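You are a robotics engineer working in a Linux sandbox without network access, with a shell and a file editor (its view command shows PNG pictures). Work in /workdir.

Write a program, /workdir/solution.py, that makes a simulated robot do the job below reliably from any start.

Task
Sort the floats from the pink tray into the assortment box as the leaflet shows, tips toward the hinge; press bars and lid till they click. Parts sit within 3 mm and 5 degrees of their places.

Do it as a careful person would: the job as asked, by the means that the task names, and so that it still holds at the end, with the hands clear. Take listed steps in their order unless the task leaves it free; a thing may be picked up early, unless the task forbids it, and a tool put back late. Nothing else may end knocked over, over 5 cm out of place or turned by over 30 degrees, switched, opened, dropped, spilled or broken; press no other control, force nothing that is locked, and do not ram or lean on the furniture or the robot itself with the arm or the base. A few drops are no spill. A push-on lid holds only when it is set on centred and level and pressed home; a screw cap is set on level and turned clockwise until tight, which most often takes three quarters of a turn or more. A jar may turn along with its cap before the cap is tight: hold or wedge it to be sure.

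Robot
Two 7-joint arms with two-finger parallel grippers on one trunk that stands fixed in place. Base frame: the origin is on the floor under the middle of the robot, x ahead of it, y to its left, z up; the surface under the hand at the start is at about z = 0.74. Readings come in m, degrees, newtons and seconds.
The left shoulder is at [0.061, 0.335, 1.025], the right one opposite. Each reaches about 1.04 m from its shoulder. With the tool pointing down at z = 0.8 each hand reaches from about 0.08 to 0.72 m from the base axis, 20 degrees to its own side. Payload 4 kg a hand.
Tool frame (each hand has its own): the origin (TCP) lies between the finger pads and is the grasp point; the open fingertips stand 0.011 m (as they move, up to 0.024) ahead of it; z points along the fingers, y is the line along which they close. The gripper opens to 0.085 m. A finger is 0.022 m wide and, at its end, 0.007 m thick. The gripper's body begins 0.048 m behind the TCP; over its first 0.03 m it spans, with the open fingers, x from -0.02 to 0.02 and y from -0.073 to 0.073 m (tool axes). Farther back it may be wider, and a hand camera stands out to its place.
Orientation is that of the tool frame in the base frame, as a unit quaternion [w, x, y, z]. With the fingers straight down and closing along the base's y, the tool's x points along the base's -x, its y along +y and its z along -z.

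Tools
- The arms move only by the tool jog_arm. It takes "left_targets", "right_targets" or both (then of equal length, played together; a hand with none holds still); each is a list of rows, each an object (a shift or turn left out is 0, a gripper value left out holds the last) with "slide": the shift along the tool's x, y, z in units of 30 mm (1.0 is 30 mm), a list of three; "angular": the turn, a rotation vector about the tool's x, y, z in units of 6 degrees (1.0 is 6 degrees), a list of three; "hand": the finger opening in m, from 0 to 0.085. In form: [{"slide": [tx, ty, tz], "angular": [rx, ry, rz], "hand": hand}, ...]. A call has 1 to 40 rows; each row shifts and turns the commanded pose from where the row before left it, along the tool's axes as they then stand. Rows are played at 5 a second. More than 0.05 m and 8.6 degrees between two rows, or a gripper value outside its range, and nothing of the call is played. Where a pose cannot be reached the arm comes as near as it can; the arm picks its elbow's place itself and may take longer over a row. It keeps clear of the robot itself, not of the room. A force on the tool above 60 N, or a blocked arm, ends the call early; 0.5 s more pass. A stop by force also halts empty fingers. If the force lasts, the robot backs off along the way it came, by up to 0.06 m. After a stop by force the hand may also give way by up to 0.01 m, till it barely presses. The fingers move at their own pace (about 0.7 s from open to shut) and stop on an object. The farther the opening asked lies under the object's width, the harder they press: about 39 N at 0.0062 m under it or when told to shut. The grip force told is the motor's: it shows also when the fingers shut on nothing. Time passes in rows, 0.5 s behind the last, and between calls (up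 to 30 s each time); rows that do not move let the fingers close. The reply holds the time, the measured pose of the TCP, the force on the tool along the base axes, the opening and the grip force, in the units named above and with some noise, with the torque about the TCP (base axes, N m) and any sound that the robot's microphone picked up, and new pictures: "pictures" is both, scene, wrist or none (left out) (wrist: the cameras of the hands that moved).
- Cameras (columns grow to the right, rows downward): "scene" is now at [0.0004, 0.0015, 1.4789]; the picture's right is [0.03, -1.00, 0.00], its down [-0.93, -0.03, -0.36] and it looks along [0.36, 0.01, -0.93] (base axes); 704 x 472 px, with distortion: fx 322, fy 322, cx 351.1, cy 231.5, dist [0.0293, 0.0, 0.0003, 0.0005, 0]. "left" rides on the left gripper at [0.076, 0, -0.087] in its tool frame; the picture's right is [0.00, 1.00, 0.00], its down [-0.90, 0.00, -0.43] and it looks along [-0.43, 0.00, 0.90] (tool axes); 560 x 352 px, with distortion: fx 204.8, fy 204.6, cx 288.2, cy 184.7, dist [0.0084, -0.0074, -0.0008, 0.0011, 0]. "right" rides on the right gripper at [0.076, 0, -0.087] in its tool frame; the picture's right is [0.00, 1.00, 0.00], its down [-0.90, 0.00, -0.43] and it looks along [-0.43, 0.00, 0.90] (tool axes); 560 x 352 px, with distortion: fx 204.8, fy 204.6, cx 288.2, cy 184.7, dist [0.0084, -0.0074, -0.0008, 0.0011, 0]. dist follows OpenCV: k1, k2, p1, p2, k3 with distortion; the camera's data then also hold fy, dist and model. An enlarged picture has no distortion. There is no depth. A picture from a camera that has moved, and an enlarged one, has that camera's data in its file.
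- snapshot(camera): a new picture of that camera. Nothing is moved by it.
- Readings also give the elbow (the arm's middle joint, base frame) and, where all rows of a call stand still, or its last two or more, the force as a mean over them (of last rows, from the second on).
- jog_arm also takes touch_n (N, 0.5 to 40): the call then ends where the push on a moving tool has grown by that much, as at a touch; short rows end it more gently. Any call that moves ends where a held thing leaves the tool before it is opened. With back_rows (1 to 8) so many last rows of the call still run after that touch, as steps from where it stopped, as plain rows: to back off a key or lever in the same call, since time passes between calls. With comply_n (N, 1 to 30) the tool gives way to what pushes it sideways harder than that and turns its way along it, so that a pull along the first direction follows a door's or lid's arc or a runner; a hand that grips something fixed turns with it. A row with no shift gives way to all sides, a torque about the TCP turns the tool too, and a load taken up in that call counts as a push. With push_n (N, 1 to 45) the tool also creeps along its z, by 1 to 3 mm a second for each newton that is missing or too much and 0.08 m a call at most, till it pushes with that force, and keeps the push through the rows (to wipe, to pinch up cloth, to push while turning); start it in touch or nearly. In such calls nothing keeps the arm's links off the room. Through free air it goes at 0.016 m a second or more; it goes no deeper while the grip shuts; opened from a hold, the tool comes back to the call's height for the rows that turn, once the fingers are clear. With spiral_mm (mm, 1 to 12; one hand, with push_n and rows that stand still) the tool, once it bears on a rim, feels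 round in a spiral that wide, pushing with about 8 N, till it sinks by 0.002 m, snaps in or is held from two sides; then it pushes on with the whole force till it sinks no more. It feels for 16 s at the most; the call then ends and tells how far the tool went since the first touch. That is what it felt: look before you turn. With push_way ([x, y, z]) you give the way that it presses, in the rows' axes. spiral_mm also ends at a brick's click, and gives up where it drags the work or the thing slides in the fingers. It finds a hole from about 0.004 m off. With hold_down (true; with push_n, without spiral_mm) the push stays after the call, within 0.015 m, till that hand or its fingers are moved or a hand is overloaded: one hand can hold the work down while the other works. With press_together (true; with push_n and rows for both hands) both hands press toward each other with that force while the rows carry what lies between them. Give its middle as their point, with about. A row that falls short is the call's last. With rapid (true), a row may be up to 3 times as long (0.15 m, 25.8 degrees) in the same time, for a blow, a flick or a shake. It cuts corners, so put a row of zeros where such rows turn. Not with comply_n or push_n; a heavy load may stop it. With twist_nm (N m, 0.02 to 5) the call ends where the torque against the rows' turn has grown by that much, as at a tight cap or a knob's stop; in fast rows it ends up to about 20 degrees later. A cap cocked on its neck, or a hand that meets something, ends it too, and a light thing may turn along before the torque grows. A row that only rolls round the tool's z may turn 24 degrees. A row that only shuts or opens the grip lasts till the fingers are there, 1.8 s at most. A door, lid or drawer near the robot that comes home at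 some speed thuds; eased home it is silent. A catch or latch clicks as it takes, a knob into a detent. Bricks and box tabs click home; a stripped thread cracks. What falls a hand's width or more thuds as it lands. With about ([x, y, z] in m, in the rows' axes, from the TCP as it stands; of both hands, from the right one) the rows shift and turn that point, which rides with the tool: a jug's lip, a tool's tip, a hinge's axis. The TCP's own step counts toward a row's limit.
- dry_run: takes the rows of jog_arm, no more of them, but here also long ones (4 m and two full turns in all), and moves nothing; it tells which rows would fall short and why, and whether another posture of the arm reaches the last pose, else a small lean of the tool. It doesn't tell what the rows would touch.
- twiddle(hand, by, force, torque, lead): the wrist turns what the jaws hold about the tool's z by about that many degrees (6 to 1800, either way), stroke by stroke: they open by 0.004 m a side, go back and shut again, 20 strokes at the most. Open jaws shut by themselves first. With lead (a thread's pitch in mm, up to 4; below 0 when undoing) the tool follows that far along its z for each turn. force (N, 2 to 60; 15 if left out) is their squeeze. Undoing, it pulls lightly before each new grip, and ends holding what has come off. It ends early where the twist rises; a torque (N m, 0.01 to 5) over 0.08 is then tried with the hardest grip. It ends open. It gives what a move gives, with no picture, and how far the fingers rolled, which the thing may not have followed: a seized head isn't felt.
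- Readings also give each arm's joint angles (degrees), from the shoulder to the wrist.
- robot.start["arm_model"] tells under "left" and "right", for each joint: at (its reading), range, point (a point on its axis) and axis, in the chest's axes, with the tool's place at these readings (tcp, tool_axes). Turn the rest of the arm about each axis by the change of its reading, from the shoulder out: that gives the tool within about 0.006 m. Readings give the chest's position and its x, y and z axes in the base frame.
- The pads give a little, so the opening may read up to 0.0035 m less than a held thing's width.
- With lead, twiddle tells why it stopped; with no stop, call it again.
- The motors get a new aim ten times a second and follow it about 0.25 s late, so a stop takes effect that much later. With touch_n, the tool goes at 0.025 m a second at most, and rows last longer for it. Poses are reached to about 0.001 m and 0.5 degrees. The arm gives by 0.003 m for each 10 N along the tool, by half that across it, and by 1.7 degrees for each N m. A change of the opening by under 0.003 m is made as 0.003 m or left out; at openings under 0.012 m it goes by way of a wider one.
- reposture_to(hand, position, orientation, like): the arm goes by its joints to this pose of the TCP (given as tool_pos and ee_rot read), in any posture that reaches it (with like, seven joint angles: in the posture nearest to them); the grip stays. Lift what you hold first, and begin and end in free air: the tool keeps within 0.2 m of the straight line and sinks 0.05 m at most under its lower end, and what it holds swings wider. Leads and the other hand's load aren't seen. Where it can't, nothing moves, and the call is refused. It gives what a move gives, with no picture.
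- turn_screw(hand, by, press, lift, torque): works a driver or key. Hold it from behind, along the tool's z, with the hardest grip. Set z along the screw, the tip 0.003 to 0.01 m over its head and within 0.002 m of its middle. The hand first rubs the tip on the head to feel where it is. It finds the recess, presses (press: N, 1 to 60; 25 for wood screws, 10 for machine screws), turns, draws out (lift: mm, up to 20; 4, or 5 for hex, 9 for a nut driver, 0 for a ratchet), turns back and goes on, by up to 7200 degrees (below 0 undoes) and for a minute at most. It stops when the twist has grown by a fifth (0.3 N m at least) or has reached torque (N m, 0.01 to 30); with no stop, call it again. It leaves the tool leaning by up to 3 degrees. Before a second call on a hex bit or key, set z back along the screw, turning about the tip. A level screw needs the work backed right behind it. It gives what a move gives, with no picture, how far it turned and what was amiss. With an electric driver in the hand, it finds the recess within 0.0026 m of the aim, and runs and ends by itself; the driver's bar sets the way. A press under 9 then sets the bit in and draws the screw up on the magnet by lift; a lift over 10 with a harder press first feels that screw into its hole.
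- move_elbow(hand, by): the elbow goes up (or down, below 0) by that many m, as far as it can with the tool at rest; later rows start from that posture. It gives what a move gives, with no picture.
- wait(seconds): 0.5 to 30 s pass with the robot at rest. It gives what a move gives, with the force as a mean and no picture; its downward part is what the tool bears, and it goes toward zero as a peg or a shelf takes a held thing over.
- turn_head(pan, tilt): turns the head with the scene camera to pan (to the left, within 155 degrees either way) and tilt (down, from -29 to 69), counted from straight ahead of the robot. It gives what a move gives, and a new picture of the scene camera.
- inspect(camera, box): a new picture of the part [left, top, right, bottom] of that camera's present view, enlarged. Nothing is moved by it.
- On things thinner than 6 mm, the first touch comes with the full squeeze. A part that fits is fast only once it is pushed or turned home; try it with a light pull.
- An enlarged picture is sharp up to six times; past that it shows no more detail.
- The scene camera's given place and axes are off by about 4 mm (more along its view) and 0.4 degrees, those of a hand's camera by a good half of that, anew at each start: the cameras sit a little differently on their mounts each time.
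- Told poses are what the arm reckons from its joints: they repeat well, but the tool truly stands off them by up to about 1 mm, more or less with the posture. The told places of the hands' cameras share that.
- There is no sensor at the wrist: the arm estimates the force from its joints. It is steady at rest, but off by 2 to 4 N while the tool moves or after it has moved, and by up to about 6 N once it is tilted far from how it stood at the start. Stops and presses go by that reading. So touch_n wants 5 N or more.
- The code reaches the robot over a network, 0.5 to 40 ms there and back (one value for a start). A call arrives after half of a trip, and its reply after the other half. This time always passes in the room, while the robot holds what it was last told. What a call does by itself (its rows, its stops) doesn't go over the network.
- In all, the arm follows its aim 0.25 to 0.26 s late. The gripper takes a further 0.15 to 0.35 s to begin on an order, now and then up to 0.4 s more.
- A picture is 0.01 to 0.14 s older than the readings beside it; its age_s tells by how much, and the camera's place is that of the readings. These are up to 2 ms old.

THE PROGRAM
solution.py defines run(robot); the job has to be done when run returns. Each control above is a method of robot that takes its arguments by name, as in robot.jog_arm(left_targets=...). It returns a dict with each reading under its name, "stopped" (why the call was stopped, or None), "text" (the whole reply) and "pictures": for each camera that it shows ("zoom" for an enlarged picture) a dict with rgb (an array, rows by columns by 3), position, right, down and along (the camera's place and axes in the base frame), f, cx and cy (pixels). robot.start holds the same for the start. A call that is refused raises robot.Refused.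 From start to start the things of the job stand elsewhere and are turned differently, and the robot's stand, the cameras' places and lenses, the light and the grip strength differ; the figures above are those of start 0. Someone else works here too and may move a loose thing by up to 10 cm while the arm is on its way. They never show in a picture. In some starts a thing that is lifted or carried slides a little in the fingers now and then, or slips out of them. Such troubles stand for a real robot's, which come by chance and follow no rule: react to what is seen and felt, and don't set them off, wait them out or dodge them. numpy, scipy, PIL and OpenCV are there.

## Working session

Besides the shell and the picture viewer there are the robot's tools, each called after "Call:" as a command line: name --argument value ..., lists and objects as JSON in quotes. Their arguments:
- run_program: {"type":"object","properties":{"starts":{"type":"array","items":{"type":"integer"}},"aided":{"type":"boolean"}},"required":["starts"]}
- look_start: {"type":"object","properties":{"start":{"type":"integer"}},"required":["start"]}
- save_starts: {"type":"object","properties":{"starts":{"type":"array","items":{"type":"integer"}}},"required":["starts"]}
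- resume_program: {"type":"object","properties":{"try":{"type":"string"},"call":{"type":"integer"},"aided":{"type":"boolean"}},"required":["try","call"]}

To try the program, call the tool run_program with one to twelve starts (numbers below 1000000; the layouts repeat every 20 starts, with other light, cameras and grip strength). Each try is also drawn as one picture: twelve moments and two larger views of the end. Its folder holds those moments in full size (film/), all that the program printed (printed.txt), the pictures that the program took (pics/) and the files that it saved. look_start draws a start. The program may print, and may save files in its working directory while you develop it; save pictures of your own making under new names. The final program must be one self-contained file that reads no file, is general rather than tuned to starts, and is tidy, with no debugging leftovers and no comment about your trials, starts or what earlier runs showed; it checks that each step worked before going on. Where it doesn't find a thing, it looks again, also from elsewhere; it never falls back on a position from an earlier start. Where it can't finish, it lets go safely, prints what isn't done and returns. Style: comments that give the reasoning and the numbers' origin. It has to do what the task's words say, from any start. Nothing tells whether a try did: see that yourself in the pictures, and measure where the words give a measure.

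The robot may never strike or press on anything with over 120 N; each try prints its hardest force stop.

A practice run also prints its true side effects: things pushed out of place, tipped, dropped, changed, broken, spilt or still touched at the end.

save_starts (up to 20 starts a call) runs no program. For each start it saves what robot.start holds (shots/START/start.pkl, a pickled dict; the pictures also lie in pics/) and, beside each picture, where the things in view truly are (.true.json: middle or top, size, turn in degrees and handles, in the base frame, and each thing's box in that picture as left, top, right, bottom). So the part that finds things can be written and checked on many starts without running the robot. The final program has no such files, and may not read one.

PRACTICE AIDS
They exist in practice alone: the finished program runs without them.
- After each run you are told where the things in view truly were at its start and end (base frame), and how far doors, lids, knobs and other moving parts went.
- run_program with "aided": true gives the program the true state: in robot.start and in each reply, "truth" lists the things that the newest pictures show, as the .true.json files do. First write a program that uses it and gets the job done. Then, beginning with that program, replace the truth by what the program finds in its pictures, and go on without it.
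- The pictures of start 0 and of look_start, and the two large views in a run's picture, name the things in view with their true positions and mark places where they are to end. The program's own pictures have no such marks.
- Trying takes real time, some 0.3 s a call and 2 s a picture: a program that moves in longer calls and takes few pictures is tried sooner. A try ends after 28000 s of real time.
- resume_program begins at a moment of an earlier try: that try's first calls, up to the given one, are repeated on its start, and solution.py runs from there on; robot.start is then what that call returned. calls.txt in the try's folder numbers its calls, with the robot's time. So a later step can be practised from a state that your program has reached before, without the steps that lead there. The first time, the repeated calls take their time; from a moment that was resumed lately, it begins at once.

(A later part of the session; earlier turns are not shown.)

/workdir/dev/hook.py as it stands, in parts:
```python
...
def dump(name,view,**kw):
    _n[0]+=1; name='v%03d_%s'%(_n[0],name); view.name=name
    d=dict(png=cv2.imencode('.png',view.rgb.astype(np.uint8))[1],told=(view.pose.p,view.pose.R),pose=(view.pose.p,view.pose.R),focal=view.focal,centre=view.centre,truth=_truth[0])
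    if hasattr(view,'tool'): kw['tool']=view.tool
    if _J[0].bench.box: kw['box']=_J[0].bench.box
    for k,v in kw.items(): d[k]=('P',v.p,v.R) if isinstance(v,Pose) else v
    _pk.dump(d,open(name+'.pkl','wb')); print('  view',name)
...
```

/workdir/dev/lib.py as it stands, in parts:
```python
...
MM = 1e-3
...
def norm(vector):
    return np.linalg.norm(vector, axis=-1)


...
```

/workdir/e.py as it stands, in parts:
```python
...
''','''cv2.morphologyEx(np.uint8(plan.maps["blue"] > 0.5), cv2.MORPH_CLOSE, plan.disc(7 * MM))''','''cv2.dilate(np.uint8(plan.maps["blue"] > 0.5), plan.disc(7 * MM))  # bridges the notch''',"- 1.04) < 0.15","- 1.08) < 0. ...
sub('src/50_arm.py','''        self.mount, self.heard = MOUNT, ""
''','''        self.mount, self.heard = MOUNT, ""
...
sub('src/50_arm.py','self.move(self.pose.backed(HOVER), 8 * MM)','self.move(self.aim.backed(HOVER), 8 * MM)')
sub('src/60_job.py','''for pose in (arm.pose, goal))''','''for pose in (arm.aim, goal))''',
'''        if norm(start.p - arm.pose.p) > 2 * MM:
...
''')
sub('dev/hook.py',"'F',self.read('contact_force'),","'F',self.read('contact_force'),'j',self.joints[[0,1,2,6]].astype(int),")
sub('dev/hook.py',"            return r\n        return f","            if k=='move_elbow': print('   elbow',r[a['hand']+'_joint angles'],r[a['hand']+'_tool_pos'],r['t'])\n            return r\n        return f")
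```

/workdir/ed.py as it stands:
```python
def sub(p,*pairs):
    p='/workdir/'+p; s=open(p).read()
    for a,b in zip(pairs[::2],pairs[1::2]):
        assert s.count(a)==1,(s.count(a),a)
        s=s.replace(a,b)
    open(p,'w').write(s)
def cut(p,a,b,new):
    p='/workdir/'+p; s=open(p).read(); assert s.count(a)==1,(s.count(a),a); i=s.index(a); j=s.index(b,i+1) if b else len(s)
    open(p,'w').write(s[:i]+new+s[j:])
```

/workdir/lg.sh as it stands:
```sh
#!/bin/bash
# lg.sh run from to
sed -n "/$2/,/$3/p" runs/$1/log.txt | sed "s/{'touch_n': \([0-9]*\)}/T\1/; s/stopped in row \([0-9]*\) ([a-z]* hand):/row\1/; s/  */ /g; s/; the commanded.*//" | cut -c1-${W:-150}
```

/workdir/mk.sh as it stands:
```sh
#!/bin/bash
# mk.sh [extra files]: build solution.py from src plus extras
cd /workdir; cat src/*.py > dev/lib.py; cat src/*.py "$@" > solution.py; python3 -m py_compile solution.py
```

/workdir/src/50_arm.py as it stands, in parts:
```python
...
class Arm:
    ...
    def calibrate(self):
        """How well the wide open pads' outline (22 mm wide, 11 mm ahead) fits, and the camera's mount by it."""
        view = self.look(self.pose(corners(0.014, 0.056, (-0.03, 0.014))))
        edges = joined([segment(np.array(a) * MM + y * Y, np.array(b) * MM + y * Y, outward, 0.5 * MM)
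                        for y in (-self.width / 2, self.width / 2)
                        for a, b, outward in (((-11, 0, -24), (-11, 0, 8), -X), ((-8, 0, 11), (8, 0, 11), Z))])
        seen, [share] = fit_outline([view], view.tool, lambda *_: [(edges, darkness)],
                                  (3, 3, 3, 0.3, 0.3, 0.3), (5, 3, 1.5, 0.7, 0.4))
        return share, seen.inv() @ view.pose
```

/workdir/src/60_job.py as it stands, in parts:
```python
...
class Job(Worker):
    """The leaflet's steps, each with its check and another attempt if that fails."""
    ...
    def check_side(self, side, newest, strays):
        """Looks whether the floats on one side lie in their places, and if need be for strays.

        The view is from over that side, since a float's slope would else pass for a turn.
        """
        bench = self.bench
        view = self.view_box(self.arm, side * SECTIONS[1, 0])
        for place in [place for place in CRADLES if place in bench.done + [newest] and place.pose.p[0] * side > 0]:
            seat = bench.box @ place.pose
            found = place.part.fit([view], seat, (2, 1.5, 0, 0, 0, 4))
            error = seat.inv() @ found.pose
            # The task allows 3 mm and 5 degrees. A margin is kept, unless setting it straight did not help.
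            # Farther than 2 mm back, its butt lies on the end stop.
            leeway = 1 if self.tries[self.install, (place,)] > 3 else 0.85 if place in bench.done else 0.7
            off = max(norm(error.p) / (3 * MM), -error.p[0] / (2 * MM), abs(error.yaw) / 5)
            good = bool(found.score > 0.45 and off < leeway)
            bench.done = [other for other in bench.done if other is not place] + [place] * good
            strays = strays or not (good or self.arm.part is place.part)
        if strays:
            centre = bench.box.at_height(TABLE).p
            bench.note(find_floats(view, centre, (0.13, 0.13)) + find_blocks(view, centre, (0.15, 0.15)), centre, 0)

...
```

```bash
cd /workdir && ls runs/024_start17 | grep -v "^v" ; cat dev/c3.py; ./lg.sh 024_start17 '== install 3' '== install 4' | grep -v "seen" | cut -c1-130 | head -120
```

```text
calls.txt
film
film.png
log.txt
pics
printed.txt
solution.py
import re,glob,sys,numpy as np
np.set_printoptions(suppress=True,precision=2,linewidth=170)
from collections import defaultdict
D=defaultdict(list)
for r in glob.glob('/workdir/runs/%s*'%sys.argv[1]):
    t=open(r+'/log.txt').read()
    seen=set()
    for p in re.split(r'^(?===)',t,flags=re.M)[1:]:
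        h=p.split()
        if h[1]!='install' or h[4]!='float' or h[2] in seen: continue
        seen.add(h[2])
        m=re.findall(r'chk %s float \((.*?)\) \S+(?: true \((.*?)\))?'%h[3],p)
        if m:
            a,b=[np.array(x.replace('|',' ').split() or [0]*6,float)[[0,1,5]] for x in m[-1]]
            D[h[3]].append(np.r_[a,b]); D[int(h[2])].append(np.r_[a,b])
for k,v in D.items():
    v=np.array(v)
    if isinstance(k,str) or len(sys.argv)>2: print(k,len(v),'mean',v.mean(0),'sd',v.std(0),'max',np.abs(v).max(0)[:3])
== install 3 orange float #111 real 238
 jog#112 l 17 t207 [470.1 341.4 882. ] y-65 w18.3 g0 F [-0.4 1.2 1.4] j [ 3 25 6 71] 
 view v023_peer
 grasp ('(-8.0 -0.0 20.3|-0.0 -173.0 -0.0)', 20, True, np.float64(13.1))
 jog#114 l 15 t211 [461.3 336.9 806.2] y-156 w18.3 g0 F [0.1 1.4 1.9] j [-11 34 -15 140] 
 jog#115 l 1 t212 [461.7 337. 806.7] y-156 w18.3 g0 F [0.1 1.5 1.9] j [-11 34 -15 140] 
 view v024_pick
 fit pick orange float (471.8 341.5 753.4|2.2 -7.3 25.0) 0.69 d (-0.1 -0.6 1.6|-0.0 -0.6 0.8) err [-0.2 -0.5 0.4] -1
 fit pick orange float (472.0 341.7 752.8|1.5 -6.9 25.3) 0.67 d (0.3 0.1 -0.0|-0.0 -0.0 0.4) err [-0. -0.3 -0.2] -1
 jog#117 l 12 T6 t215 [461.6 337.3 773.3] y-154 w18.3 g0 F [-0.1 1.6 1.1] j [-10 38 -13 138] 
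 jog#118 l 1 t216 [461.6 337.3 773.4] y-154 w18.0 g18 F [-0.2 1.6 1.1] j [-10 38 -13 138] 
 jog#119 l 1 t217 [461.6 337.3 773.4] y-154 w18.0 g18 F [-0.2 1.5 1.2] j [-10 38 -13 138] 
 jog#120 l 5 t218 [461.6 337.5 808.7] y-154 w18.0 g18 F [0.3 1.7 1.9] j [-12 33 -16 140] 
 - insert 3 orange float #120 real 254
 jog#121 l 1 t219 [462.4 337.4 821.7] y-154 w18.0 g19 F [ 0.1 1.7 -0.3] j [-13 32 -17 140] 
 jog#122 l 11 t222 [398.3 -16.5 817.6] y-177 w18.0 g18 F [-0.6 2.4 1.3] j [ 32 41 -20 115] 
 view v025_insert
 fit_box box (450.5 44.1 742.8|0.0 0.0 -87.2) 2.00 err [ -0.5 0.1 -14.2] -0
 view v026_measure_load
 load (-11.9 0.0 20.4|-0.9 173.0 0.3) change (0.7 0.0 0.1|0.0 -0.2 -0.4)
 jog#125 l 1 t223 [397.4 -16.6 817.8] y-177 w18.0 g18 F [-1.3 1.6 1.1] j [ 33 41 -20 115] 
 jog#126 l 9 T6 t225 [397.9 -17.1 783.2] y-177 w18.0 g18 F [-0.3 0.4 2.7] j [ 33 44 -18 113] 
 jog#127 l 8 T6 t227 [397.7 -16.7 773.1] y-177 w18.0 g18 F [-0.6 1.5 7. ] j [ 34 45 -18 113] 
 jog#128 l 1 t229 [397.6 -16.6 773.2] y-177 w19.5 g0 F [-0.3 0.8 3. ] j [ 34 45 -18 113] 
 jog#129 l 5 t230 [397.5 -16.5 806.6] y-177 w19.5 g0 F [-0.9 1.7 1. ] j [ 32 42 -20 114] 
 jog#130 l 2 t231 [397.4 -16.3 806.1] y-177 w19.5 g0 F [-1. 1.6 1. ] j [ 32 42 -20 114] 
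 jog#131 l 2 t232 [398.4 -17.5 808.2] y-177 w19.5 g0 F [-0.6 0. 1.4] j [ 32 42 -20 114] 
 - check_box 3 orange float #131 real 272
 jog#132 l 1 t233 [397.9 -17. 814. ] y-177 w19.5 g0 F [-0.7 1.7 1.2] j [ 32 41 -20 114] 
 jog#133 l 6 t235 [503.7 -12.1 873.1] y-177 w19.5 g0 F [-0.3 1.8 0.8] j [ 25 45 -23 126] 
 view v027_view_box
 fit_box box (450.8 43.4 742.8|0.0 0.0 -87.1) 4.00 err [ -0.2 -0.6 -14.2] -0
== install 3 orange float #134 real 277
 - check_box 3 orange float #134 real 277
 jog#135 l 3 t238 [503.6 -12.1 873.1] y-177 w19.5 g0 F [-0.2 1.7 0.8] j [ 25 45 -23 126] 
 view v028_view_box
 fit_box box (450.8 43.4 742.8|0.0 0.0 -87.2) 3.94 err [ -0.2 -0.6 -14.2] -0
 jog#137 l 5 t242 [497.7 103.9 873.1] y-177 w19.5 g0 F [-0.2 1.5 1.9] j [ 12 37 -23 135] 
 view v029_view_box
 fit_box box (450.7 43.7 742.8|0.0 0.0 -87.1) 4.00 err [ -0.3 -0.3 -14.2] -0
 jog#139 l 14 t248 [409.3 -18.3 881.5] y-91 w19.5 g0 F [-0.2 1.9 0.1] j [44 34 -1 45] 
 view v030_peer
 grasp ('(-1.5 -0.0 20.3|-0.0 -173.0 -0.0)', 29, True, 0.0)
 jog#141 l 14 t254 [405.5 -18.2 807. ] y180 w28.8 g0 F [-0.1 1.3 1.3] j [ 30 43 -23 116] 
 view v031_pick
 fit pick orange float (409.5 -17.5 751.8|0.1 -7.1 -0.9) 0.95 d (0.0 -0.0 0.0|0.0 -0.1 -0.3) err [-0.5 0.5 -0.2] 0
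 fit pick orange float (409.6 -17.5 751.6|-0.1 -7.0 -0.9) 0.94 d (0.1 0.0 0.0|-0.0 0.0 -0.0) err [-0.4 0.5 -0.4] 0
 jog#143 l 12 T6 t257 [406.2 -18.3 772.7] y179 w28.5 g0 F [-0.6 -0.5 2.4] j [ 31 46 -21 115] 
 jog#144 l 1 t258 [406.2 -18.6 773. ] y179 w16.7 g18 F [-0.2 0.2 4.5] j [ 31 46 -22 115] 
 jog#145 l 1 t259 [406.2 -18.6 773. ] y179 w16.7 g18 F [-0.2 0.2 4.5] j [ 31 46 -22 115] 
 view v032_measure_load
 load (-4.3 0.2 21.3|0.6 173.4 0.2) change (0.9 0.2 -0.0|0.0 0.4 0.4)
 jog#147 l 1 T10 t260 [406. -17.5 773.1] y-177 w16.7 g18 F [-1. 1.3 1.2] j [ 32 46 -20 112] 
 jog#148 l 2 t260 [406. -17.5 773.1] y-177 w16.7 g18 F [0.1 1.7 2.5] j [ 32 46 -20 112] 
 jog#149 l 2 t261 [405.2 -17.3 773. ] y-177 w16.7 g18 F [0.3 1.7 3.1] j [ 32 46 -20 112] 
 jog#150 l 1 t263 [405. -17.3 773. ] y-178 w18.9 g0 F [-0.9 1.3 1.2] j [ 32 46 -20 112] 
 jog#151 l 5 t264 [405.4 -17.3 807.7] y-177 w18.9 g0 F [-1.4 0.7 1.5] j [ 31 42 -22 113] 
 - check_box 3 orange float #151 real 318
 jog#152 l 1 t265 [405.1 -17. 813.9] y-177 w18.9 g0 F [-1.2 1.6 1.6] j [ 30 42 -23 113] 
 jog#153 l 5 t266 [502.9 -12. 872.5] y-177 w18.9 g0 F [0.3 1. 1.4] j [ 25 45 -23 126] 
 view v033_view_box
 fit_box box (451.0 42.8 742.8|0.0 0.0 -86.9) 4.00 err [ -0. -0.2 -14.2] 0
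== install 3 orange float #154 real 323
 - check_box 3 orange float #154 real 323
 jog#155 l 3 t270 [503.7 -12.9 872.7] y-177 w18.9 g0 F [-0.5 1.6 1.6] j [ 25 45 -23 125] 
 view v034_view_box
 fit_box box (450.8 42.9 742.8|0.0 0.0 -87.0) 3.94 err [ -0.2 -0.1 -14.2] 0
 jog#157 l 5 t274 [496.4 103.7 872.6] y-177 w18.9 g0 F [-0.8 0.8 2.3] j [ 11 37 -25 133] 
 view v035_view_box
 fit_box box (450.9 43.4 742.8|0.0 0.0 -86.9) 4.00 err [ -0.1 0.4 -14.2] 0
 jog#159 l 15 t280 [408.9 -17.1 882. ] y-86 w18.9 g0 F [0.3 2.8 0.7] j [43 34 -2 40] 
 view v036_peer
 grasp ('(-1.5 -0.0 20.3|-0.0 -173.0 -0.0)', 23, True, 1.8)
 jog#161 l 14 t286 [405. -17.6 806.3] y-176 w22.9 g0 F [-0.2 0.7 1. ] j [ 30 43 -24 111] 
 view v037_pick
 fit pick orange float (409.2 -16.8 751.7|0.5 -6.8 4.1) 0.94 d (0.0 0.0 -0.1|-0.0 0.2 -0.1) err [-0.8 0.2 -0.3] 0
 fit pick orange float (409.3 -16.8 751.6|0.2 -7.0 4.1) 0.92 d (0.1 0.0 -0.0|0.0 -0.0 0.0) err [-0.7 0.2 -0.4] 0
 jog#163 l 12 T6 t289 [404.4 -17.4 772.7] y-176 w22.9 g0 F [-1.4 0.9 3.8] j [ 31 46 -22 109] 
 jog#164 l 1 t290 [404.4 -17.8 773.1] y-176 w16.7 g17 F [-0.7 0.7 6.7] j [ 31 46 -22 109] 
 jog#165 l 1 t290 [404.4 -17.8 773.1] y-176 w16.7 g18 F [-0.6 0.5 6.6] j [ 31 46 -22 109] 
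 view v038_measure_load
 load (-5.4 0.0 21.4|-0.9 173.1 -0.0) change (0.4 0.1 0.1|0.0 -0.0 -0.4)
 jog#167 l 1 T10 t291 [404.4 -17.8 773.1] y-176 w16.7 g17 F [0.1 2.1 5. ] j [ 31 46 -22 109] 
 jog#168 l 2 t292 [404.4 -17.9 773.1] y-176 w16.7 g18 F [0.1 2.2 4.9] j [ 31 46 -22 109] 
 jog#169 l 2 t293 [404.6 -17.7 773.1] y-176 w16.7 g17 F [-1.1 1.1 5. ] j [ 30 46 -22 110] 
 jog#170 l 1 t294 [405.4 -17.5 772.9] y-176 w18.3 g0 F [-0.6 1.1 5.2] j [ 30 46 -22 110] 
 jog#171 l 5 t296 [405.1 -17. 806.9] y-176 w18.3 g0 F [-0.9 0.2 0.5] j [ 30 43 -23 112] 
 jog#172 l 2 t297 [405.1 -17.1 807. ] y-176 w18.3 g0 F [-1.3 0. 0.4] j [ 30 43 -23 112] 
 jog#173 l 2 t298 [405. -18.2 808.2] y-176 w18.3 g0 F [-0.3 1.9 0.4] j [ 30 43 -23 112] 
 - check_box 3 orange float #173 real 364
 jog#174 l 1 t298 [405.4 -17.8 814. ] y-176 w18.3 g0 F [-0.8 1.9 0. ] j [ 30 42 -23 112] 
 jog#175 l 5 t300 [504. -11.5 872.6] y-177 w18.3 g0 F [-0.7 2.3 1.2] j [ 23 45 -26 124] 
 view v039_view_box
 fit_box box (451.8 44.5 742.8|0.0 0.0 -87.3) 4.00 err [ -0.2 -0.5 -14.2] -0
== install 4 orange float #176 real 366
```

```bash
cd /workdir && cp -r src old/src_1110 && python3 - <<'E'
from ed import *
sub('dev/hook.py',"view.rgb.astype(np.uint8)","view.rgb.clip(0,255).astype(np.uint8)")
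sub('src/60_job.py',
"""            # The task allows 3 mm and 5 degrees. A margin is kept, unless setting it straight did not help.
            # Farther than 2 mm back, its butt lies on the end stop.
            leeway = 1 if self.tries[self.install, (place,)] > 3 else 0.85 if place in bench.done else 0.7
            off = max(norm(error.p) / (3 * MM), -error.p[0] / (2 * MM), abs(error.yaw) / 5)
""",
"""            # It may yet roll to either side of its cradle, and a tilted float veers like a cone as it does.
            veer = place.part.tilt / place.part.radius
            yaw = abs(error.yaw - veer * error.p[1]) + veer * 0.8 * MM
            # The task allows 3 mm and 5 degrees. A margin is kept, unless setting it straight did not help.
            # Farther than 2 mm back, its butt lies on the end stop.
            leeway = 1 if self.tries[self.install, (place,)] > 3 else 0.85 if place in bench.done else 0.7
            off = max(norm(error.p) / (3 * MM), -error.p[0] / (2 * MM), yaw / 5)
""")
sub('src/50_arm.py',"""[(edges, darkness)],
                                  (3, 3""","""[(edges, darkness)],
                                    (3, 3""")
E
cat >> dev/hook.py <<'E'
_finish=Job.finish
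def _f(self):
    _finish(self)
    r=self.robot.snapshot(camera='scene')
    if r.get('truth'): _pk.dump(r['truth'],open('end.pkl','wb'))
Job.finish=_f
E
./mk.sh dev/hook.py && awk 'length>120' src/*.py | wc -l
```

```text
0
```

Call:
run_program --starts '[1,4,6,13,16,23,0,2,7,11,15,19]' --aided true

```text
start 1: the program ran to its end; ended at 1467 s after 800 calls; force stops 0; side effects: none; picture: runs/026_start1/film.png
truly, at the start (base frame, m): assortment box middle [0.488, 0.04, 0.757], turned -82.0 degrees; big wooden float middle [0.623, 0.232, 0.751], turned -7.0 degrees; big wooden float middle [0.623, 0.343, 0.751], turned 13.0 degrees; big wooden float middle [0.451, 0.232, 0.751], turned -169.0 degrees; big pink float middle [0.623, 0.288, 0.75], turned 170.0 degrees; big pink float middle [0.623, 0.397, 0.75], turned -7.0 degrees; big pink float middle [0.451, 0.288, 0.75], turned 7.0 degrees; big lime float middle [0.538, 0.397, 0.751], turned 177.0 degrees; big lime float middle [0.452, 0.342, 0.751], turned 178.0 degrees; big lime float middle [0.45, 0.398, 0.751], turned -16.0 degrees; big orange float middle [0.535, 0.343, 0.753], turned -3.0 degrees; big orange float middle [0.535, 0.233, 0.753], turned -13.0 degrees; big orange float middle [0.535, 0.287, 0.753], turned 14.0 degrees; long divider middle [0.518, -0.147, 0.761], turned 1.0 degrees; short divider middle [0.519, -0.187, 0.761], turned 1.0 degrees; keeper bar middle [0.454, -0.248, 0.754], turned 1.0 degrees
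truly, at the end (base frame, m): assortment box middle [0.492, 0.043, 0.757], turned -83.0 degrees; big wooden float middle [0.528, 0.075, 0.75], turned 8.0 degrees; big wooden float middle [0.52, 0.137, 0.75], turned 8.0 degrees; big wooden float middle [0.524, 0.105, 0.75], turned 5.0 degrees; big pink float middle [0.533, 0.02, 0.749], turned 6.0 degrees; big pink float middle [0.536, -0.011, 0.749], turned 7.0 degrees; big pink float middle [0.541, -0.042, 0.749], turned 7.0 degrees; big lime float middle [0.445, 0.064, 0.75], turned 8.0 degrees; big lime float middle [0.442, 0.095, 0.75], turned 8.0 degrees; big lime float middle [0.437, 0.127, 0.75], turned 8.0 degrees; big orange float middle [0.454, 0.012, 0.752], turned 7.0 degrees; big orange float middle [0.457, -0.019, 0.752], turned 10.0 degrees; big orange float middle [0.462, -0.05, 0.752], turned 9.0 degrees; long divider middle [0.493, 0.044, 0.756], turned 97.0 degrees; short divider middle [0.493, 0.043, 0.756], turned 7.0 degrees; keeper bar middle [0.561, -0.008, 0.763], turned -83.0 degrees
Trying again: floats have shifted in the box.
Trying again: floats have shifted in the box.
Trying again: floats have shifted in the box.
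Trying again: floats have shifted in the box.
Trying again: floats have shifted in the box.
Trying again: floats have shifted in the box.
The box is filled and shut.

start 4: the program ran to its end; ended at 1132 s after 686 calls; force stops 0; side effects: none; picture: runs/026_start4/film.png
truly, at the start (base frame, m): assortment box middle [0.483, 0.02, 0.757], turned -94.0 degrees; big wooden float middle [0.623, 0.232, 0.751], turned -7.0 degrees; big wooden float middle [0.623, 0.343, 0.751], turned 13.0 degrees; big wooden float middle [0.451, 0.232, 0.751], turned -169.0 degrees; big pink float middle [0.623, 0.288, 0.75], turned 170.0 degrees; big pink float middle [0.623, 0.397, 0.75], turned -7.0 degrees; big pink float middle [0.451, 0.288, 0.75], turned 7.0 degrees; big lime float middle [0.538, 0.397, 0.751], turned 177.0 degrees; big lime float middle [0.452, 0.342, 0.751], turned 178.0 degrees; big lime float middle [0.45, 0.398, 0.751], turned -16.0 degrees; big orange float middle [0.546, 0.341, 0.753], turned -26.0 degrees; big orange float middle [0.535, 0.233, 0.753], turned -13.0 degrees; big orange float middle [0.535, 0.287, 0.753], turned 14.0 degrees; long divider middle [0.522, -0.145, 0.761], turned 0.0 degrees; short divider middle [0.522, -0.185, 0.761], turned 0.0 degrees; keeper bar middle [0.424, -0.3, 0.754], turned -94.0 degrees
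truly, at the end (base frame, m): assortment box middle [0.488, 0.013, 0.757], turned -92.0 degrees; big wooden float middle [0.53, 0.069, 0.75], turned -2.0 degrees; big wooden float middle [0.531, 0.101, 0.75], turned -2.0 degrees; big wooden float middle [0.528, 0.038, 0.75], turned -1.0 degrees; big pink float middle [0.526, -0.017, 0.749], turned -3.0 degrees; big pink float middle [0.523, -0.047, 0.749], turned -3.0 degrees; big pink float middle [0.522, -0.079, 0.749], turned -3.0 degrees; big lime float middle [0.447, 0.072, 0.75], turned -4.0 degrees; big lime float middle [0.446, 0.041, 0.75], turned -2.0 degrees; big lime float middle [0.447, 0.103, 0.75], turned -2.0 degrees; big orange float middle [0.442, -0.074, 0.752], turned 1.0 degrees; big orange float middle [0.444, -0.013, 0.752], turned -3.0 degrees; big orange float middle [0.442, -0.043, 0.752], turned -1.0 degrees; long divider middle [0.489, 0.012, 0.756], turned 88.0 degrees; short divider middle [0.489, 0.012, 0.756], turned -2.0 degrees; keeper bar middle [0.548, -0.049, 0.763], turned -92.0 degrees
Trying again: the long divider does not go down into its place.
The box is filled and shut.

start 6: the program ran to its end; ended at 2166 s after 1153 calls; force stops 0; side effects: none; picture: runs/026_start6/film.png
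truly, at the start (base frame, m): assortment box middle [0.439, 0.011, 0.757], turned -7.0 degrees; big wooden float middle [0.517, 0.226, 0.751], turned -12.0 degrees; big wooden float middle [0.527, 0.335, 0.751], turned 7.0 degrees; big wooden float middle [0.344, 0.243, 0.751], turned -175.0 degrees; big pink float middle [0.521, 0.281, 0.75], turned 165.0 degrees; big pink float middle [0.533, 0.39, 0.75], turned -12.0 degrees; big pink float middle [0.351, 0.297, 0.75], turned 1.0 degrees; big lime float middle [0.447, 0.398, 0.751], turned 172.0 degrees; big lime float middle [0.356, 0.352, 0.751], turned 172.0 degrees; big lime float middle [0.36, 0.407, 0.751], turned -21.0 degrees; big orange float middle [0.439, 0.344, 0.753], turned -9.0 degrees; big orange float middle [0.429, 0.235, 0.753], turned -19.0 degrees; big orange float middle [0.452, 0.282, 0.753], turned -48.0 degrees; long divider middle [0.422, -0.145, 0.761], turned 0.0 degrees; short divider middle [0.422, -0.185, 0.761], turned 0.0 degrees; keeper bar middle [0.519, -0.433, 0.746], turned -32.0 degrees
truly, at the end (base frame, m): assortment box middle [0.446, 0.015, 0.757], turned -7.0 degrees; big wooden float middle [0.393, 0.06, 0.75], turned 83.0 degrees; big wooden float middle [0.361, 0.063, 0.75], turned 84.0 degrees; big wooden float middle [0.423, 0.056, 0.75], turned 82.0 degrees; big pink float middle [0.477, 0.049, 0.749], turned 84.0 degrees; big pink float middle [0.509, 0.045, 0.749], turned 83.0 degrees; big pink float middle [0.54, 0.041, 0.749], turned 83.0 degrees; big lime float middle [0.382, -0.022, 0.75], turned 84.0 degrees; big lime float middle [0.412, -0.025, 0.75], turned 85.0 degrees; big lime float middle [0.351, -0.019, 0.75], turned 82.0 degrees; big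 orange float middle [0.498, -0.034, 0.752], turned 84.0 degrees; big orange float middle [0.529, -0.038, 0.752], turned 86.0 degrees; big orange float middle [0.467, -0.03, 0.752], turned 84.0 degrees; long divider middle [0.446, 0.016, 0.756], turned 173.0 degrees; short divider middle [0.446, 0.016, 0.756], turned 83.0 degrees; keeper bar middle [0.488, -0.246, 0.754], turned 0.0 degrees
Trying again: floats have shifted in the box.
Trying again: floats have shifted in the box.
Trying again: the keeper bar is no longer where it was.
Trying again: floats have shifted in the box.
Trying again: floats have shifted in the box.
Trying again: floats have shifted in the box.
Trying again: floats have shifted in the box.
Trying again: floats have shifted in the box.
Trying again: floats have shifted in the box.
Trying again: floats have shifted in the box.
Giving up: a step keeps failing.
Not done: keeper bar, lid

start 13: the program ran to its end; ended at 1156 s after 636 calls; force stops 0; side effects: none; picture: runs/026_start13/film.png
truly, at the start (base frame, m): assortment box middle [0.485, 0.049, 0.757], turned -2.0 degrees; big wooden float middle [0.623, 0.233, 0.751], turned -7.0 degrees; big wooden float middle [0.623, 0.343, 0.751], turned 13.0 degrees; big wooden float middle [0.45, 0.233, 0.751], turned -169.0 degrees; big pink float middle [0.623, 0.288, 0.75], turned 170.0 degrees; big pink float middle [0.623, 0.398, 0.75], turned -7.0 degrees; big pink float middle [0.451, 0.288, 0.75], turned 7.0 degrees; big lime float middle [0.538, 0.398, 0.751], turned 177.0 degrees; big lime float middle [0.452, 0.343, 0.751], turned 178.0 degrees; big lime float middle [0.45, 0.398, 0.751], turned -16.0 degrees; big orange float middle [0.535, 0.343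, 0.753], turned -3.0 degrees; big orange float middle [0.535, 0.233, 0.753], turned -13.0 degrees; big orange float middle [0.507, 0.297, 0.753], turned -82.0 degrees; long divider middle [0.522, -0.145, 0.761], turned 0.0 degrees; short divider middle [0.522, -0.185, 0.761], turned 0.0 degrees; keeper bar middle [0.4, -0.322, 0.754], turned 87.0 degrees
truly, at the end (base frame, m): assortment box middle [0.488, 0.047, 0.757], turned -2.0 degrees; big wooden float middle [0.43, 0.089, 0.75], turned 89.0 degrees; big wooden float middle [0.399, 0.089, 0.75], turned 88.0 degrees; big wooden float middle [0.462, 0.088, 0.75], turned 89.0 degrees; big pink float middle [0.516, 0.085, 0.749], turned 88.0 degrees; big pink float middle [0.548, 0.083, 0.749], turned 89.0 degrees; big pink float middle [0.58, 0.082, 0.749], turned 88.0 degrees; big lime float middle [0.429, 0.007, 0.75], turned 89.0 degrees; big lime float middle [0.46, 0.006, 0.75], turned 90.0 degrees; big lime float middle [0.397, 0.007, 0.75], turned 89.0 degrees; big orange float middle [0.546, 0.003, 0.752], turned 88.0 degrees; big orange float middle [0.577, 0.003, 0.752], turned 88.0 degrees; big orange float middle [0.514, 0.004, 0.752], turned 88.0 degrees; long divider middle [0.489, 0.048, 0.756], turned 178.0 degrees; short divider middle [0.488, 0.048, 0.756], turned 88.0 degrees; keeper bar middle [0.4, -0.322, 0.754], turned 87.0 degrees
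Trying again: floats have shifted in the box.
Trying again: floats have shifted in the box.
Trying again: floats have shifted in the box.
Trying again: the keeper bar is not between the fingers.
Giving up: a step keeps failing.
Not done: keeper bar, keeper bar, keeper bar, keeper bar, lid

start 16: the program ran to its end; ended at 1351 s after 706 calls; force stops 0; side effects: none; picture: runs/026_start16/film.png
truly, at the start (base frame, m): assortment box middle [0.43, 0.029, 0.757], turned -83.0 degrees; big wooden float middle [0.573, 0.232, 0.751], turned -7.0 degrees; big wooden float middle [0.573, 0.343, 0.751], turned 13.0 degrees; big wooden float middle [0.401, 0.232, 0.751], turned -169.0 degrees; big pink float middle [0.573, 0.288, 0.75], turned 170.0 degrees; big pink float middle [0.573, 0.397, 0.75], turned -7.0 degrees; big pink float middle [0.401, 0.288, 0.75], turned 7.0 degrees; big lime float middle [0.488, 0.397, 0.751], turned 177.0 degrees; big lime float middle [0.402, 0.342, 0.751], turned 178.0 degrees; big lime float middle [0.4, 0.398, 0.751], turned -16.0 degrees; big orange float middle [0.501, 0.339, 0.753], turned -106.0 degrees; big orange float middle [0.485, 0.233, 0.753], turned -13.0 degrees; big orange float middle [0.485, 0.287, 0.753], turned 14.0 degrees; long divider middle [0.472, -0.145, 0.761], turned 0.0 degrees; short divider middle [0.472, -0.185, 0.761], turned 0.0 degrees; keeper bar middle [0.449, -0.35, 0.746], turned -169.0 degrees
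truly, at the end (base frame, m): assortment box middle [0.435, 0.028, 0.757], turned -83.0 degrees; big wooden float middle [0.467, 0.092, 0.75], turned 9.0 degrees; big wooden float middle [0.462, 0.123, 0.75], turned 7.0 degrees; big wooden float middle [0.471, 0.06, 0.75], turned 9.0 degrees; big pink float middle [0.477, 0.007, 0.749], turned 7.0 degrees; big pink float middle [0.481, -0.025, 0.749], turned 7.0 degrees; big pink float middle [0.485, -0.056, 0.749], turned 7.0 degrees; big lime float middle [0.381, 0.113, 0.75], turned 9.0 degrees; big lime float middle [0.388, 0.049, 0.75], turned 6.0 degrees; big lime float middle [0.385, 0.08, 0.75], turned 7.0 degrees; big orange float middle [0.397, -0.005, 0.752], turned 4.0 degrees; big orange float middle [0.404, -0.066, 0.752], turned 12.0 degrees; big orange float middle [0.4, -0.034, 0.752], turned 9.0 degrees; long divider middle [0.436, 0.028, 0.756], turned 97.0 degrees; short divider middle [0.436, 0.028, 0.756], turned -173.0 degrees; keeper bar middle [0.489, 0.094, 0.763], turned 97.0 degrees
Trying again: floats have shifted in the box.
Trying again: floats have shifted in the box.
The box is filled and shut.

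start 23: the program ran to its end; ended at 1119 s after 634 calls; force stops 0; side effects: none; picture: runs/026_start23/film.png
truly, at the start (base frame, m): assortment box middle [0.392, 0.093, 0.757], turned -86.0 degrees; big wooden float middle [0.523, 0.282, 0.751], turned -7.0 degrees; big wooden float middle [0.523, 0.393, 0.751], turned 13.0 degrees; big wooden float middle [0.351, 0.282, 0.751], turned -169.0 degrees; big pink float middle [0.523, 0.338, 0.75], turned 170.0 degrees; big pink float middle [0.523, 0.447, 0.75], turned -7.0 degrees; big pink float middle [0.351, 0.338, 0.75], turned 7.0 degrees; big lime float middle [0.438, 0.447, 0.751], turned 177.0 degrees; big lime float middle [0.352, 0.392, 0.751], turned 178.0 degrees; big lime float middle [0.35, 0.448, 0.751], turned -16.0 degrees; big orange float middle [0.435, 0.393, 0.753], turned -3.0 degrees; big orange float middle [0.435, 0.283, 0.753], turned -13.0 degrees; big orange float middle [0.435, 0.337, 0.753], turned 14.0 degrees; long divider middle [0.422, -0.095, 0.761], turned 0.0 degrees; short divider middle [0.422, -0.135, 0.761], turned 0.0 degrees; keeper bar middle [0.357, -0.195, 0.754], turned 0.0 degrees
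truly, at the end (base frame, m): assortment box middle [0.397, 0.096, 0.757], turned -86.0 degrees; big wooden float middle [0.432, 0.157, 0.75], turned 4.0 degrees; big wooden float middle [0.43, 0.189, 0.75], turned 4.0 degrees; big wooden float middle [0.435, 0.126, 0.75], turned 3.0 degrees; big pink float middle [0.437, 0.071, 0.749], turned 3.0 degrees; big pink float middle [0.439, 0.041, 0.749], turned 4.0 degrees; big pink float middle [0.44, 0.008, 0.749], turned 3.0 degrees; big lime float middle [0.348, 0.184, 0.75], turned 4.0 degrees; big lime float middle [0.351, 0.12, 0.75], turned 3.0 degrees; big lime float middle [0.349, 0.151, 0.75], turned 4.0 degrees; big orange float middle [0.357, 0.067, 0.752], turned 6.0 degrees; big orange float middle [0.359, 0.003, 0.752], turned 4.0 degrees; big orange float middle [0.358, 0.036, 0.752], turned 6.0 degrees; long divider middle [0.398, 0.097, 0.756], turned 94.0 degrees; short divider middle [0.398, 0.096, 0.756], turned 4.0 degrees; keeper bar middle [0.376, 0.036, 0.763], turned -86.0 degrees
Trying again: floats have shifted in the box.
Trying again: the keeper bar is no longer where it was.
The box is filled and shut.

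start 0: the program ran to its end; ended at 1692 s after 937 calls; force stops 0; side effects: none; picture: runs/026_start0/film.png
truly, at the start (base frame, m): assortment box middle [0.377, 0.094, 0.757], turned -88.0 degrees; big wooden float middle [0.523, 0.282, 0.751], turned -7.0 degrees; big wooden float middle [0.523, 0.393, 0.751], turned 13.0 degrees; big wooden float middle [0.351, 0.282, 0.751], turned -169.0 degrees; big pink float middle [0.523, 0.338, 0.75], turned 170.0 degrees; big pink float middle [0.523, 0.447, 0.75], turned -7.0 degrees; big pink float middle [0.351, 0.338, 0.75], turned 7.0 degrees; big lime float middle [0.438, 0.447, 0.751], turned 177.0 degrees; big lime float middle [0.352, 0.392, 0.751], turned 178.0 degrees; big lime float middle [0.35, 0.448, 0.751], turned -16.0 degrees; big orange float middle [0.435, 0.393, 0.753], turned -3.0 degrees; big orange float middle [0.435, 0.283, 0.753], turned -13.0 degrees; big orange float middle [0.435, 0.337, 0.753], turned 14.0 degrees; long divider middle [0.422, -0.095, 0.761], turned 0.0 degrees; short divider middle [0.422, -0.135, 0.761], turned 0.0 degrees; keeper bar middle [0.4, -0.334, 0.746], turned -176.0 degrees
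truly, at the end (base frame, m): assortment box middle [0.385, 0.099, 0.757], turned -88.0 degrees; big wooden float middle [0.422, 0.158, 0.75], turned 4.0 degrees; big wooden float middle [0.421, 0.189, 0.75], turned 3.0 degrees; big wooden float middle [0.422, 0.127, 0.75], turned 4.0 degrees; big pink float middle [0.423, 0.072, 0.749], turned 2.0 degrees; big pink float middle [0.426, 0.01, 0.749], turned 2.0 degrees; big pink float middle [0.425, 0.041, 0.749], turned 2.0 degrees; big lime float middle [0.339, 0.155, 0.75], turned 2.0 degrees; big lime float middle [0.339, 0.125, 0.75], turned 5.0 degrees; big lime float middle [0.337, 0.188, 0.75], turned 4.0 degrees; big orange float middle [0.343, 0.071, 0.752], turned 2.0 degrees; big orange float middle [0.346, 0.009, 0.752], turned 3.0 degrees; big orange float middle [0.344, 0.04, 0.752], turned 4.0 degrees; long divider middle [0.385, 0.099, 0.756], turned 92.0 degrees; short divider middle [0.385, 0.099, 0.756], turned 2.0 degrees; keeper bar middle [0.445, 0.16, 0.763], turned -88.0 degrees
Trying again: the long divider does not go down into its place.
Trying again: floats have shifted in the box.
Trying again: floats have shifted in the box.
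Trying again: floats have shifted in the box.
Trying again: floats have shifted in the box.
The box is filled and shut.

start 2: the program ran to its end; ended at 1620 s after 878 calls; force stops 0; side effects: none; picture: runs/026_start2/film.png
truly, at the start (base frame, m): assortment box middle [0.472, 0.11, 0.757], turned 9.0 degrees; big wooden float middle [0.573, 0.283, 0.751], turned -7.0 degrees; big wooden float middle [0.573, 0.393, 0.751], turned 13.0 degrees; big wooden float middle [0.4, 0.283, 0.751], turned -169.0 degrees; big pink float middle [0.573, 0.338, 0.75], turned 170.0 degrees; big pink float middle [0.573, 0.448, 0.75], turned -7.0 degrees; big pink float middle [0.401, 0.338, 0.75], turned 7.0 degrees; big lime float middle [0.487, 0.448, 0.751], turned 177.0 degrees; big lime float middle [0.402, 0.393, 0.751], turned 178.0 degrees; big lime float middle [0.4, 0.448, 0.751], turned -16.0 degrees; big orange float middle [0.485, 0.393, 0.753], turned -3.0 degrees; big orange float middle [0.485, 0.283, 0.753], turned -13.0 degrees; big orange float middle [0.485, 0.337, 0.753], turned 14.0 degrees; long divider middle [0.472, -0.095, 0.761], turned 0.0 degrees; short divider middle [0.472, -0.135, 0.761], turned 0.0 degrees; keeper bar middle [0.418, -0.394, 0.746], turned 83.0 degrees
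truly, at the end (base frame, m): assortment box middle [0.477, 0.113, 0.757], turned 10.0 degrees; big wooden float middle [0.413, 0.143, 0.75], turned 100.0 degrees; big wooden float middle [0.382, 0.136, 0.75], turned 102.0 degrees; big wooden float middle [0.444, 0.147, 0.75], turned 99.0 degrees; big pink float middle [0.497, 0.154, 0.749], turned 99.0 degrees; big pink float middle [0.528, 0.159, 0.749], turned 100.0 degrees; big pink float middle [0.56, 0.164, 0.749], turned 100.0 degrees; big lime float middle [0.426, 0.061, 0.75], turned 98.0 degrees; big lime float middle [0.458, 0.065, 0.75], turned 98.0 degrees; big lime float middle [0.396, 0.054, 0.75], turned 98.0 degrees; big orange float middle [0.51, 0.075, 0.752], turned 103.0 degrees; big orange float middle [0.541, 0.081, 0.752], turned 104.0 degrees; big orange float middle [0.573, 0.086, 0.752], turned 103.0 degrees; long divider middle [0.477, 0.114, 0.756], turned -170.0 degrees; short divider middle [0.477, 0.114, 0.756], turned 100.0 degrees; keeper bar middle [0.524, 0.184, 0.763], turned -170.0 degrees
Trying again: the keeper bar is not between the fingers.
Trying again: floats have shifted in the box.
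Trying again: floats have shifted in the box.
Trying again: the keeper bar is not between the fingers.
Trying again: floats have shifted in the box.
Trying again: floats have shifted in the box.
Trying again: floats have shifted in the box.
Trying again: floats have shifted in the box.
The box is filled and shut.

start 7: the program ran to its end; ended at 2011 s after 1151 calls; force stops 0; side effects: none; picture: runs/026_start7/film.png
truly, at the start (base frame, m): assortment box middle [0.502, 0.029, 0.757], turned -84.0 degrees; big wooden float middle [0.623, 0.232, 0.751], turned -7.0 degrees; big wooden float middle [0.623, 0.343, 0.751], turned 13.0 degrees; big wooden float middle [0.451, 0.232, 0.751], turned -169.0 degrees; big pink float middle [0.623, 0.288, 0.75], turned 170.0 degrees; big pink float middle [0.623, 0.397, 0.75], turned -7.0 degrees; big pink float middle [0.451, 0.288, 0.75], turned 7.0 degrees; big lime float middle [0.538, 0.397, 0.751], turned 177.0 degrees; big lime float middle [0.452, 0.342, 0.751], turned 178.0 degrees; big lime float middle [0.45, 0.398, 0.751], turned -16.0 degrees; big orange float middle [0.535, 0.343, 0.753], turned -3.0 degrees; big orange float middle [0.535, 0.233, 0.753], turned -13.0 degrees; big orange float middle [0.535, 0.287, 0.753], turned 14.0 degrees; long divider middle [0.522, -0.145, 0.761], turned 0.0 degrees; short divider middle [0.522, -0.185, 0.761], turned 0.0 degrees; keeper bar middle [0.671, -0.33, 0.746], turned 94.0 degrees
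truly, at the end (base frame, m): assortment box middle [0.507, 0.032, 0.757], turned -84.0 degrees; big wooden float middle [0.542, 0.063, 0.75], turned 5.0 degrees; big wooden float middle [0.536, 0.126, 0.75], turned 6.0 degrees; big wooden float middle [0.539, 0.094, 0.75], turned 5.0 degrees; big pink float middle [0.55, -0.022, 0.749], turned 6.0 degrees; big pink float middle [0.548, 0.01, 0.749], turned 6.0 degrees; big pink float middle [0.553, -0.054, 0.749], turned 6.0 degrees; big lime float middle [0.457, 0.086, 0.75], turned 7.0 degrees; big lime float middle [0.46, 0.055, 0.75], turned 7.0 degrees; big lime float middle [0.454, 0.117, 0.75], turned 7.0 degrees; big orange float middle [0.468, 0.002, 0.752], turned 5.0 degrees; big orange float middle [0.469, -0.031, 0.752], turned 4.0 degrees; big orange float middle [0.473, -0.062, 0.752], turned 8.0 degrees; long divider middle [0.507, 0.032, 0.756], turned 96.0 degrees; short divider middle [0.508, 0.033, 0.756], turned 6.0 degrees; keeper bar middle [0.684, -0.33, 0.746], turned 94.0 degrees
Trying again: floats have shifted in the box.
Trying again: floats have shifted in the box.
Trying again: floats have shifted in the box.
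Trying again: floats have shifted in the box.
Trying again: floats have shifted in the box.
Trying again: the keeper bar is not between the fingers.
Trying again: no loose keeper bar is to be seen.
Trying again: no loose keeper bar is to be seen.
Trying again: no loose keeper bar is to be seen.
Trying again: no loose keeper bar is to be seen.
Trying again: no loose keeper bar is to be seen.
Trying again: no loose keeper bar is to be seen.
Trying again: no loose keeper bar is to be seen.
Giving up: a step keeps failing.
Not done: keeper bar, lid

start 11: the program ran to its end; ended at 498 s after 277 calls; force stops 1, the hardest at 66 N; side effects: shirt tub was pushed out of place; set box is still touched; picture: runs/026_start11/film.png
truly, at the start (base frame, m): assortment box middle [0.326, 0.073, 0.757], turned -84.0 degrees; big wooden float middle [0.475, 0.281, 0.751], turned -8.0 degrees; big wooden float middle [0.477, 0.391, 0.751], turned 12.0 degrees; big wooden float middle [0.302, 0.284, 0.751], turned -170.0 degrees; big pink float middle [0.475, 0.336, 0.75], turned 169.0 degrees; big pink float middle [0.478, 0.446, 0.75], turned -8.0 degrees; big pink float middle [0.304, 0.339, 0.75], turned 6.0 degrees; big lime float middle [0.392, 0.447, 0.751], turned 176.0 degrees; big lime float middle [0.305, 0.394, 0.751], turned 177.0 degrees; big lime float middle [0.305, 0.449, 0.751], turned -17.0 degrees; big orange float middle [0.389, 0.392, 0.753], turned -4.0 degrees; big orange float middle [0.387, 0.283, 0.753], turned -14.0 degrees; big orange float middle [0.404, 0.336, 0.753], turned 40.0 degrees; long divider middle [0.372, -0.095, 0.761], turned 0.0 degrees; short divider middle [0.372, -0.135, 0.761], turned 0.0 degrees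; keeper bar middle [0.309, -0.323, 0.746], turned 158.0 degrees
truly, at the end (base frame, m): assortment box middle [0.414, -0.192, 0.845], turned 176.0 degrees; big wooden float middle [0.475, 0.281, 0.751], turned -8.0 degrees; big wooden float middle [0.477, 0.391, 0.751], turned 12.0 degrees; big wooden float middle [0.302, 0.284, 0.751], turned -170.0 degrees; big pink float middle [0.475, 0.336, 0.75], turned 169.0 degrees; big pink float middle [0.478, 0.446, 0.75], turned -8.0 degrees; big pink float middle [0.304, 0.339, 0.75], turned 6.0 degrees; big lime float middle [0.392, 0.447, 0.751], turned 176.0 degrees; big lime float middle [0.305, 0.394, 0.751], turned 177.0 degrees; big lime float middle [0.305, 0.449, 0.751], turned -17.0 degrees; big orange float middle [0.389, 0.392, 0.753], turned -4.0 degrees; big orange float middle [0.387, 0.283, 0.753], turned -14.0 degrees; big orange float middle [0.404, 0.336, 0.753], turned 40.0 degrees; long divider middle [0.413, -0.192, 0.845], turned -4.0 degrees; short divider middle [0.364, -0.077, 0.741], turned 0.0 degrees; keeper bar middle [0.309, -0.323, 0.746], turned 158.0 degrees
Trying again: the short divider is not between the fingers.
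Trying again: the short divider is not between the fingers.
Trying again: the short divider is not between the fingers.
Trying again: no loose short divider is to be seen.
Trying again: no loose short divider is to be seen.
Trying again: the right arm was stopped: stopped in row 27 (right hand): the force on the tool passed its limit at 66 N (the readings are from after the stop); the commanded pose is now the measured one.
Trying again: the right arm was stopped: stopped in row 2 (right hand): the arm was blocked; the commanded pose is now the measured one.
Trying again: the short divider is not between the fingers.
Giving up: a step keeps failing.
The right hand could not be cleared: row 1 steps farther than a row can; nothing moved.
Not done: short divider, wooden float, wooden float, wooden float, pink float, pink float, pink float, lime float, lime float, lime float, orange float, orange float, orange float, keeper bar, keeper bar, keeper bar, keeper bar, lid

start 15: the program ran to its end; ended at 1179 s after 674 calls; force stops 0; side effects: none; picture: runs/026_start15/film.png
truly, at the start (base frame, m): assortment box middle [0.536, -0.012, 0.757], turned -17.0 degrees; big wooden float middle [0.623, 0.183, 0.751], turned -7.0 degrees; big wooden float middle [0.623, 0.293, 0.751], turned 13.0 degrees; big wooden float middle [0.45, 0.183, 0.751], turned -169.0 degrees; big pink float middle [0.623, 0.238, 0.75], turned 170.0 degrees; big pink float middle [0.623, 0.348, 0.75], turned -7.0 degrees; big pink float middle [0.451, 0.238, 0.75], turned 7.0 degrees; big lime float middle [0.538, 0.348, 0.751], turned 177.0 degrees; big lime float middle [0.452, 0.293, 0.751], turned 178.0 degrees; big lime float middle [0.45, 0.348, 0.751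], turned -16.0 degrees; big orange float middle [0.503, 0.286, 0.753], turned 85.0 degrees; big orange float middle [0.535, 0.183, 0.753], turned -13.0 degrees; big orange float middle [0.535, 0.237, 0.753], turned 14.0 degrees; long divider middle [0.522, -0.195, 0.761], turned 0.0 degrees; short divider middle [0.522, -0.235, 0.761], turned 0.0 degrees; keeper bar middle [0.529, -0.392, 0.75], turned -161.0 degrees
truly, at the end (base frame, m): assortment box middle [0.541, -0.013, 0.757], turned -17.0 degrees; big wooden float middle [0.466, 0.05, 0.75], turned 72.0 degrees; big wooden float middle [0.526, 0.033, 0.75], turned 74.0 degrees; big wooden float middle [0.495, 0.041, 0.75], turned 72.0 degrees; big pink float middle [0.577, 0.016, 0.749], turned 73.0 degrees; big pink float middle [0.607, 0.007, 0.749], turned 73.0 degrees; big pink float middle [0.638, -0.003, 0.749], turned 73.0 degrees; big lime float middle [0.442, -0.029, 0.75], turned 74.0 degrees; big lime float middle [0.501, -0.047, 0.75], turned 76.0 degrees; big lime float middle [0.473, -0.039, 0.75], turned 74.0 degrees; big orange float middle [0.557, -0.062, 0.752], turned 70.0 degrees; big orange float middle [0.614, -0.078, 0.752], turned 74.0 degrees; big orange float middle [0.584, -0.071, 0.752], turned 72.0 degrees; long divider middle [0.541, -0.012, 0.756], turned -17.0 degrees; short divider middle [0.541, -0.012, 0.756], turned 73.0 degrees; keeper bar middle [0.529, -0.393, 0.75], turned -161.0 degrees
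Trying again: floats have shifted in the box.
Trying again: floats have shifted in the box.
Trying again: floats have shifted in the box.
Trying again: floats have shifted in the box.
Giving up: a step keeps failing.
Not done: keeper bar, keeper bar, keeper bar, lid

start 19: the program ran to its end; ended at 1362 s after 723 calls; force stops 0; side effects: none; picture: runs/026_start19/film.png
truly, at the start (base frame, m): assortment box middle [0.468, 0.029, 0.757], turned 17.0 degrees; big wooden float middle [0.573, 0.232, 0.751], turned -7.0 degrees; big wooden float middle [0.573, 0.343, 0.751], turned 13.0 degrees; big wooden float middle [0.401, 0.232, 0.751], turned -169.0 degrees; big pink float middle [0.573, 0.288, 0.75], turned 170.0 degrees; big pink float middle [0.573, 0.397, 0.75], turned -7.0 degrees; big pink float middle [0.401, 0.288, 0.75], turned 7.0 degrees; big lime float middle [0.488, 0.397, 0.751], turned 177.0 degrees; big lime float middle [0.402, 0.342, 0.751], turned 178.0 degrees; big lime float middle [0.4, 0.398, 0.751], turned -16.0 degrees; big orange float middle [0.499, 0.342, 0.753], turned -122.0 degrees; big orange float middle [0.485, 0.233, 0.753], turned -13.0 degrees; big orange float middle [0.485, 0.287, 0.753], turned 14.0 degrees; long divider middle [0.476, -0.138, 0.761], turned -3.0 degrees; short divider middle [0.475, -0.178, 0.761], turned -3.0 degrees; keeper bar middle [0.41, -0.21, 0.754], turned -6.0 degrees
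truly, at the end (base frame, m): assortment box middle [0.469, 0.028, 0.757], turned 17.0 degrees; big wooden float middle [0.372, 0.037, 0.75], turned 110.0 degrees; big wooden float middle [0.402, 0.047, 0.75], turned 108.0 degrees; big wooden float middle [0.433, 0.057, 0.75], turned 107.0 degrees; big pink float middle [0.484, 0.071, 0.749], turned 107.0 degrees; big pink float middle [0.514, 0.082, 0.749], turned 108.0 degrees; big pink float middle [0.544, 0.091, 0.749], turned 107.0 degrees; big lime float middle [0.427, -0.031, 0.75], turned 108.0 degrees; big lime float middle [0.402, 0.465, 0.751], turned 178.0 degrees; big lime float middle [0.397, -0.042, 0.75], turned 107.0 degrees; big orange float middle [0.493, 0.469, 0.753], turned -125.0 degrees; big orange float middle [0.484, 0.349, 0.753], turned -14.0 degrees; big orange float middle [0.487, 0.403, 0.753], turned 13.0 degrees; long divider middle [0.47, 0.029, 0.756], turned -163.0 degrees; short divider middle [0.469, 0.029, 0.756], turned 107.0 degrees; keeper bar middle [0.41, -0.21, 0.754], turned -6.0 degrees
Trying again: no loose lime float is to be seen.
Trying again: no loose lime float is to be seen.
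Trying again: no loose lime float is to be seen.
Trying again: no loose lime float is to be seen.
Trying again: no loose lime float is to be seen.
Trying again: no loose lime float is to be seen.
Trying again: no loose lime float is to be seen.
Trying again: no loose lime float is to be seen.
Giving up: a step keeps failing.
Not done: lime float, orange float, orange float, orange float, keeper bar, keeper bar, keeper bar, keeper bar, lid
```

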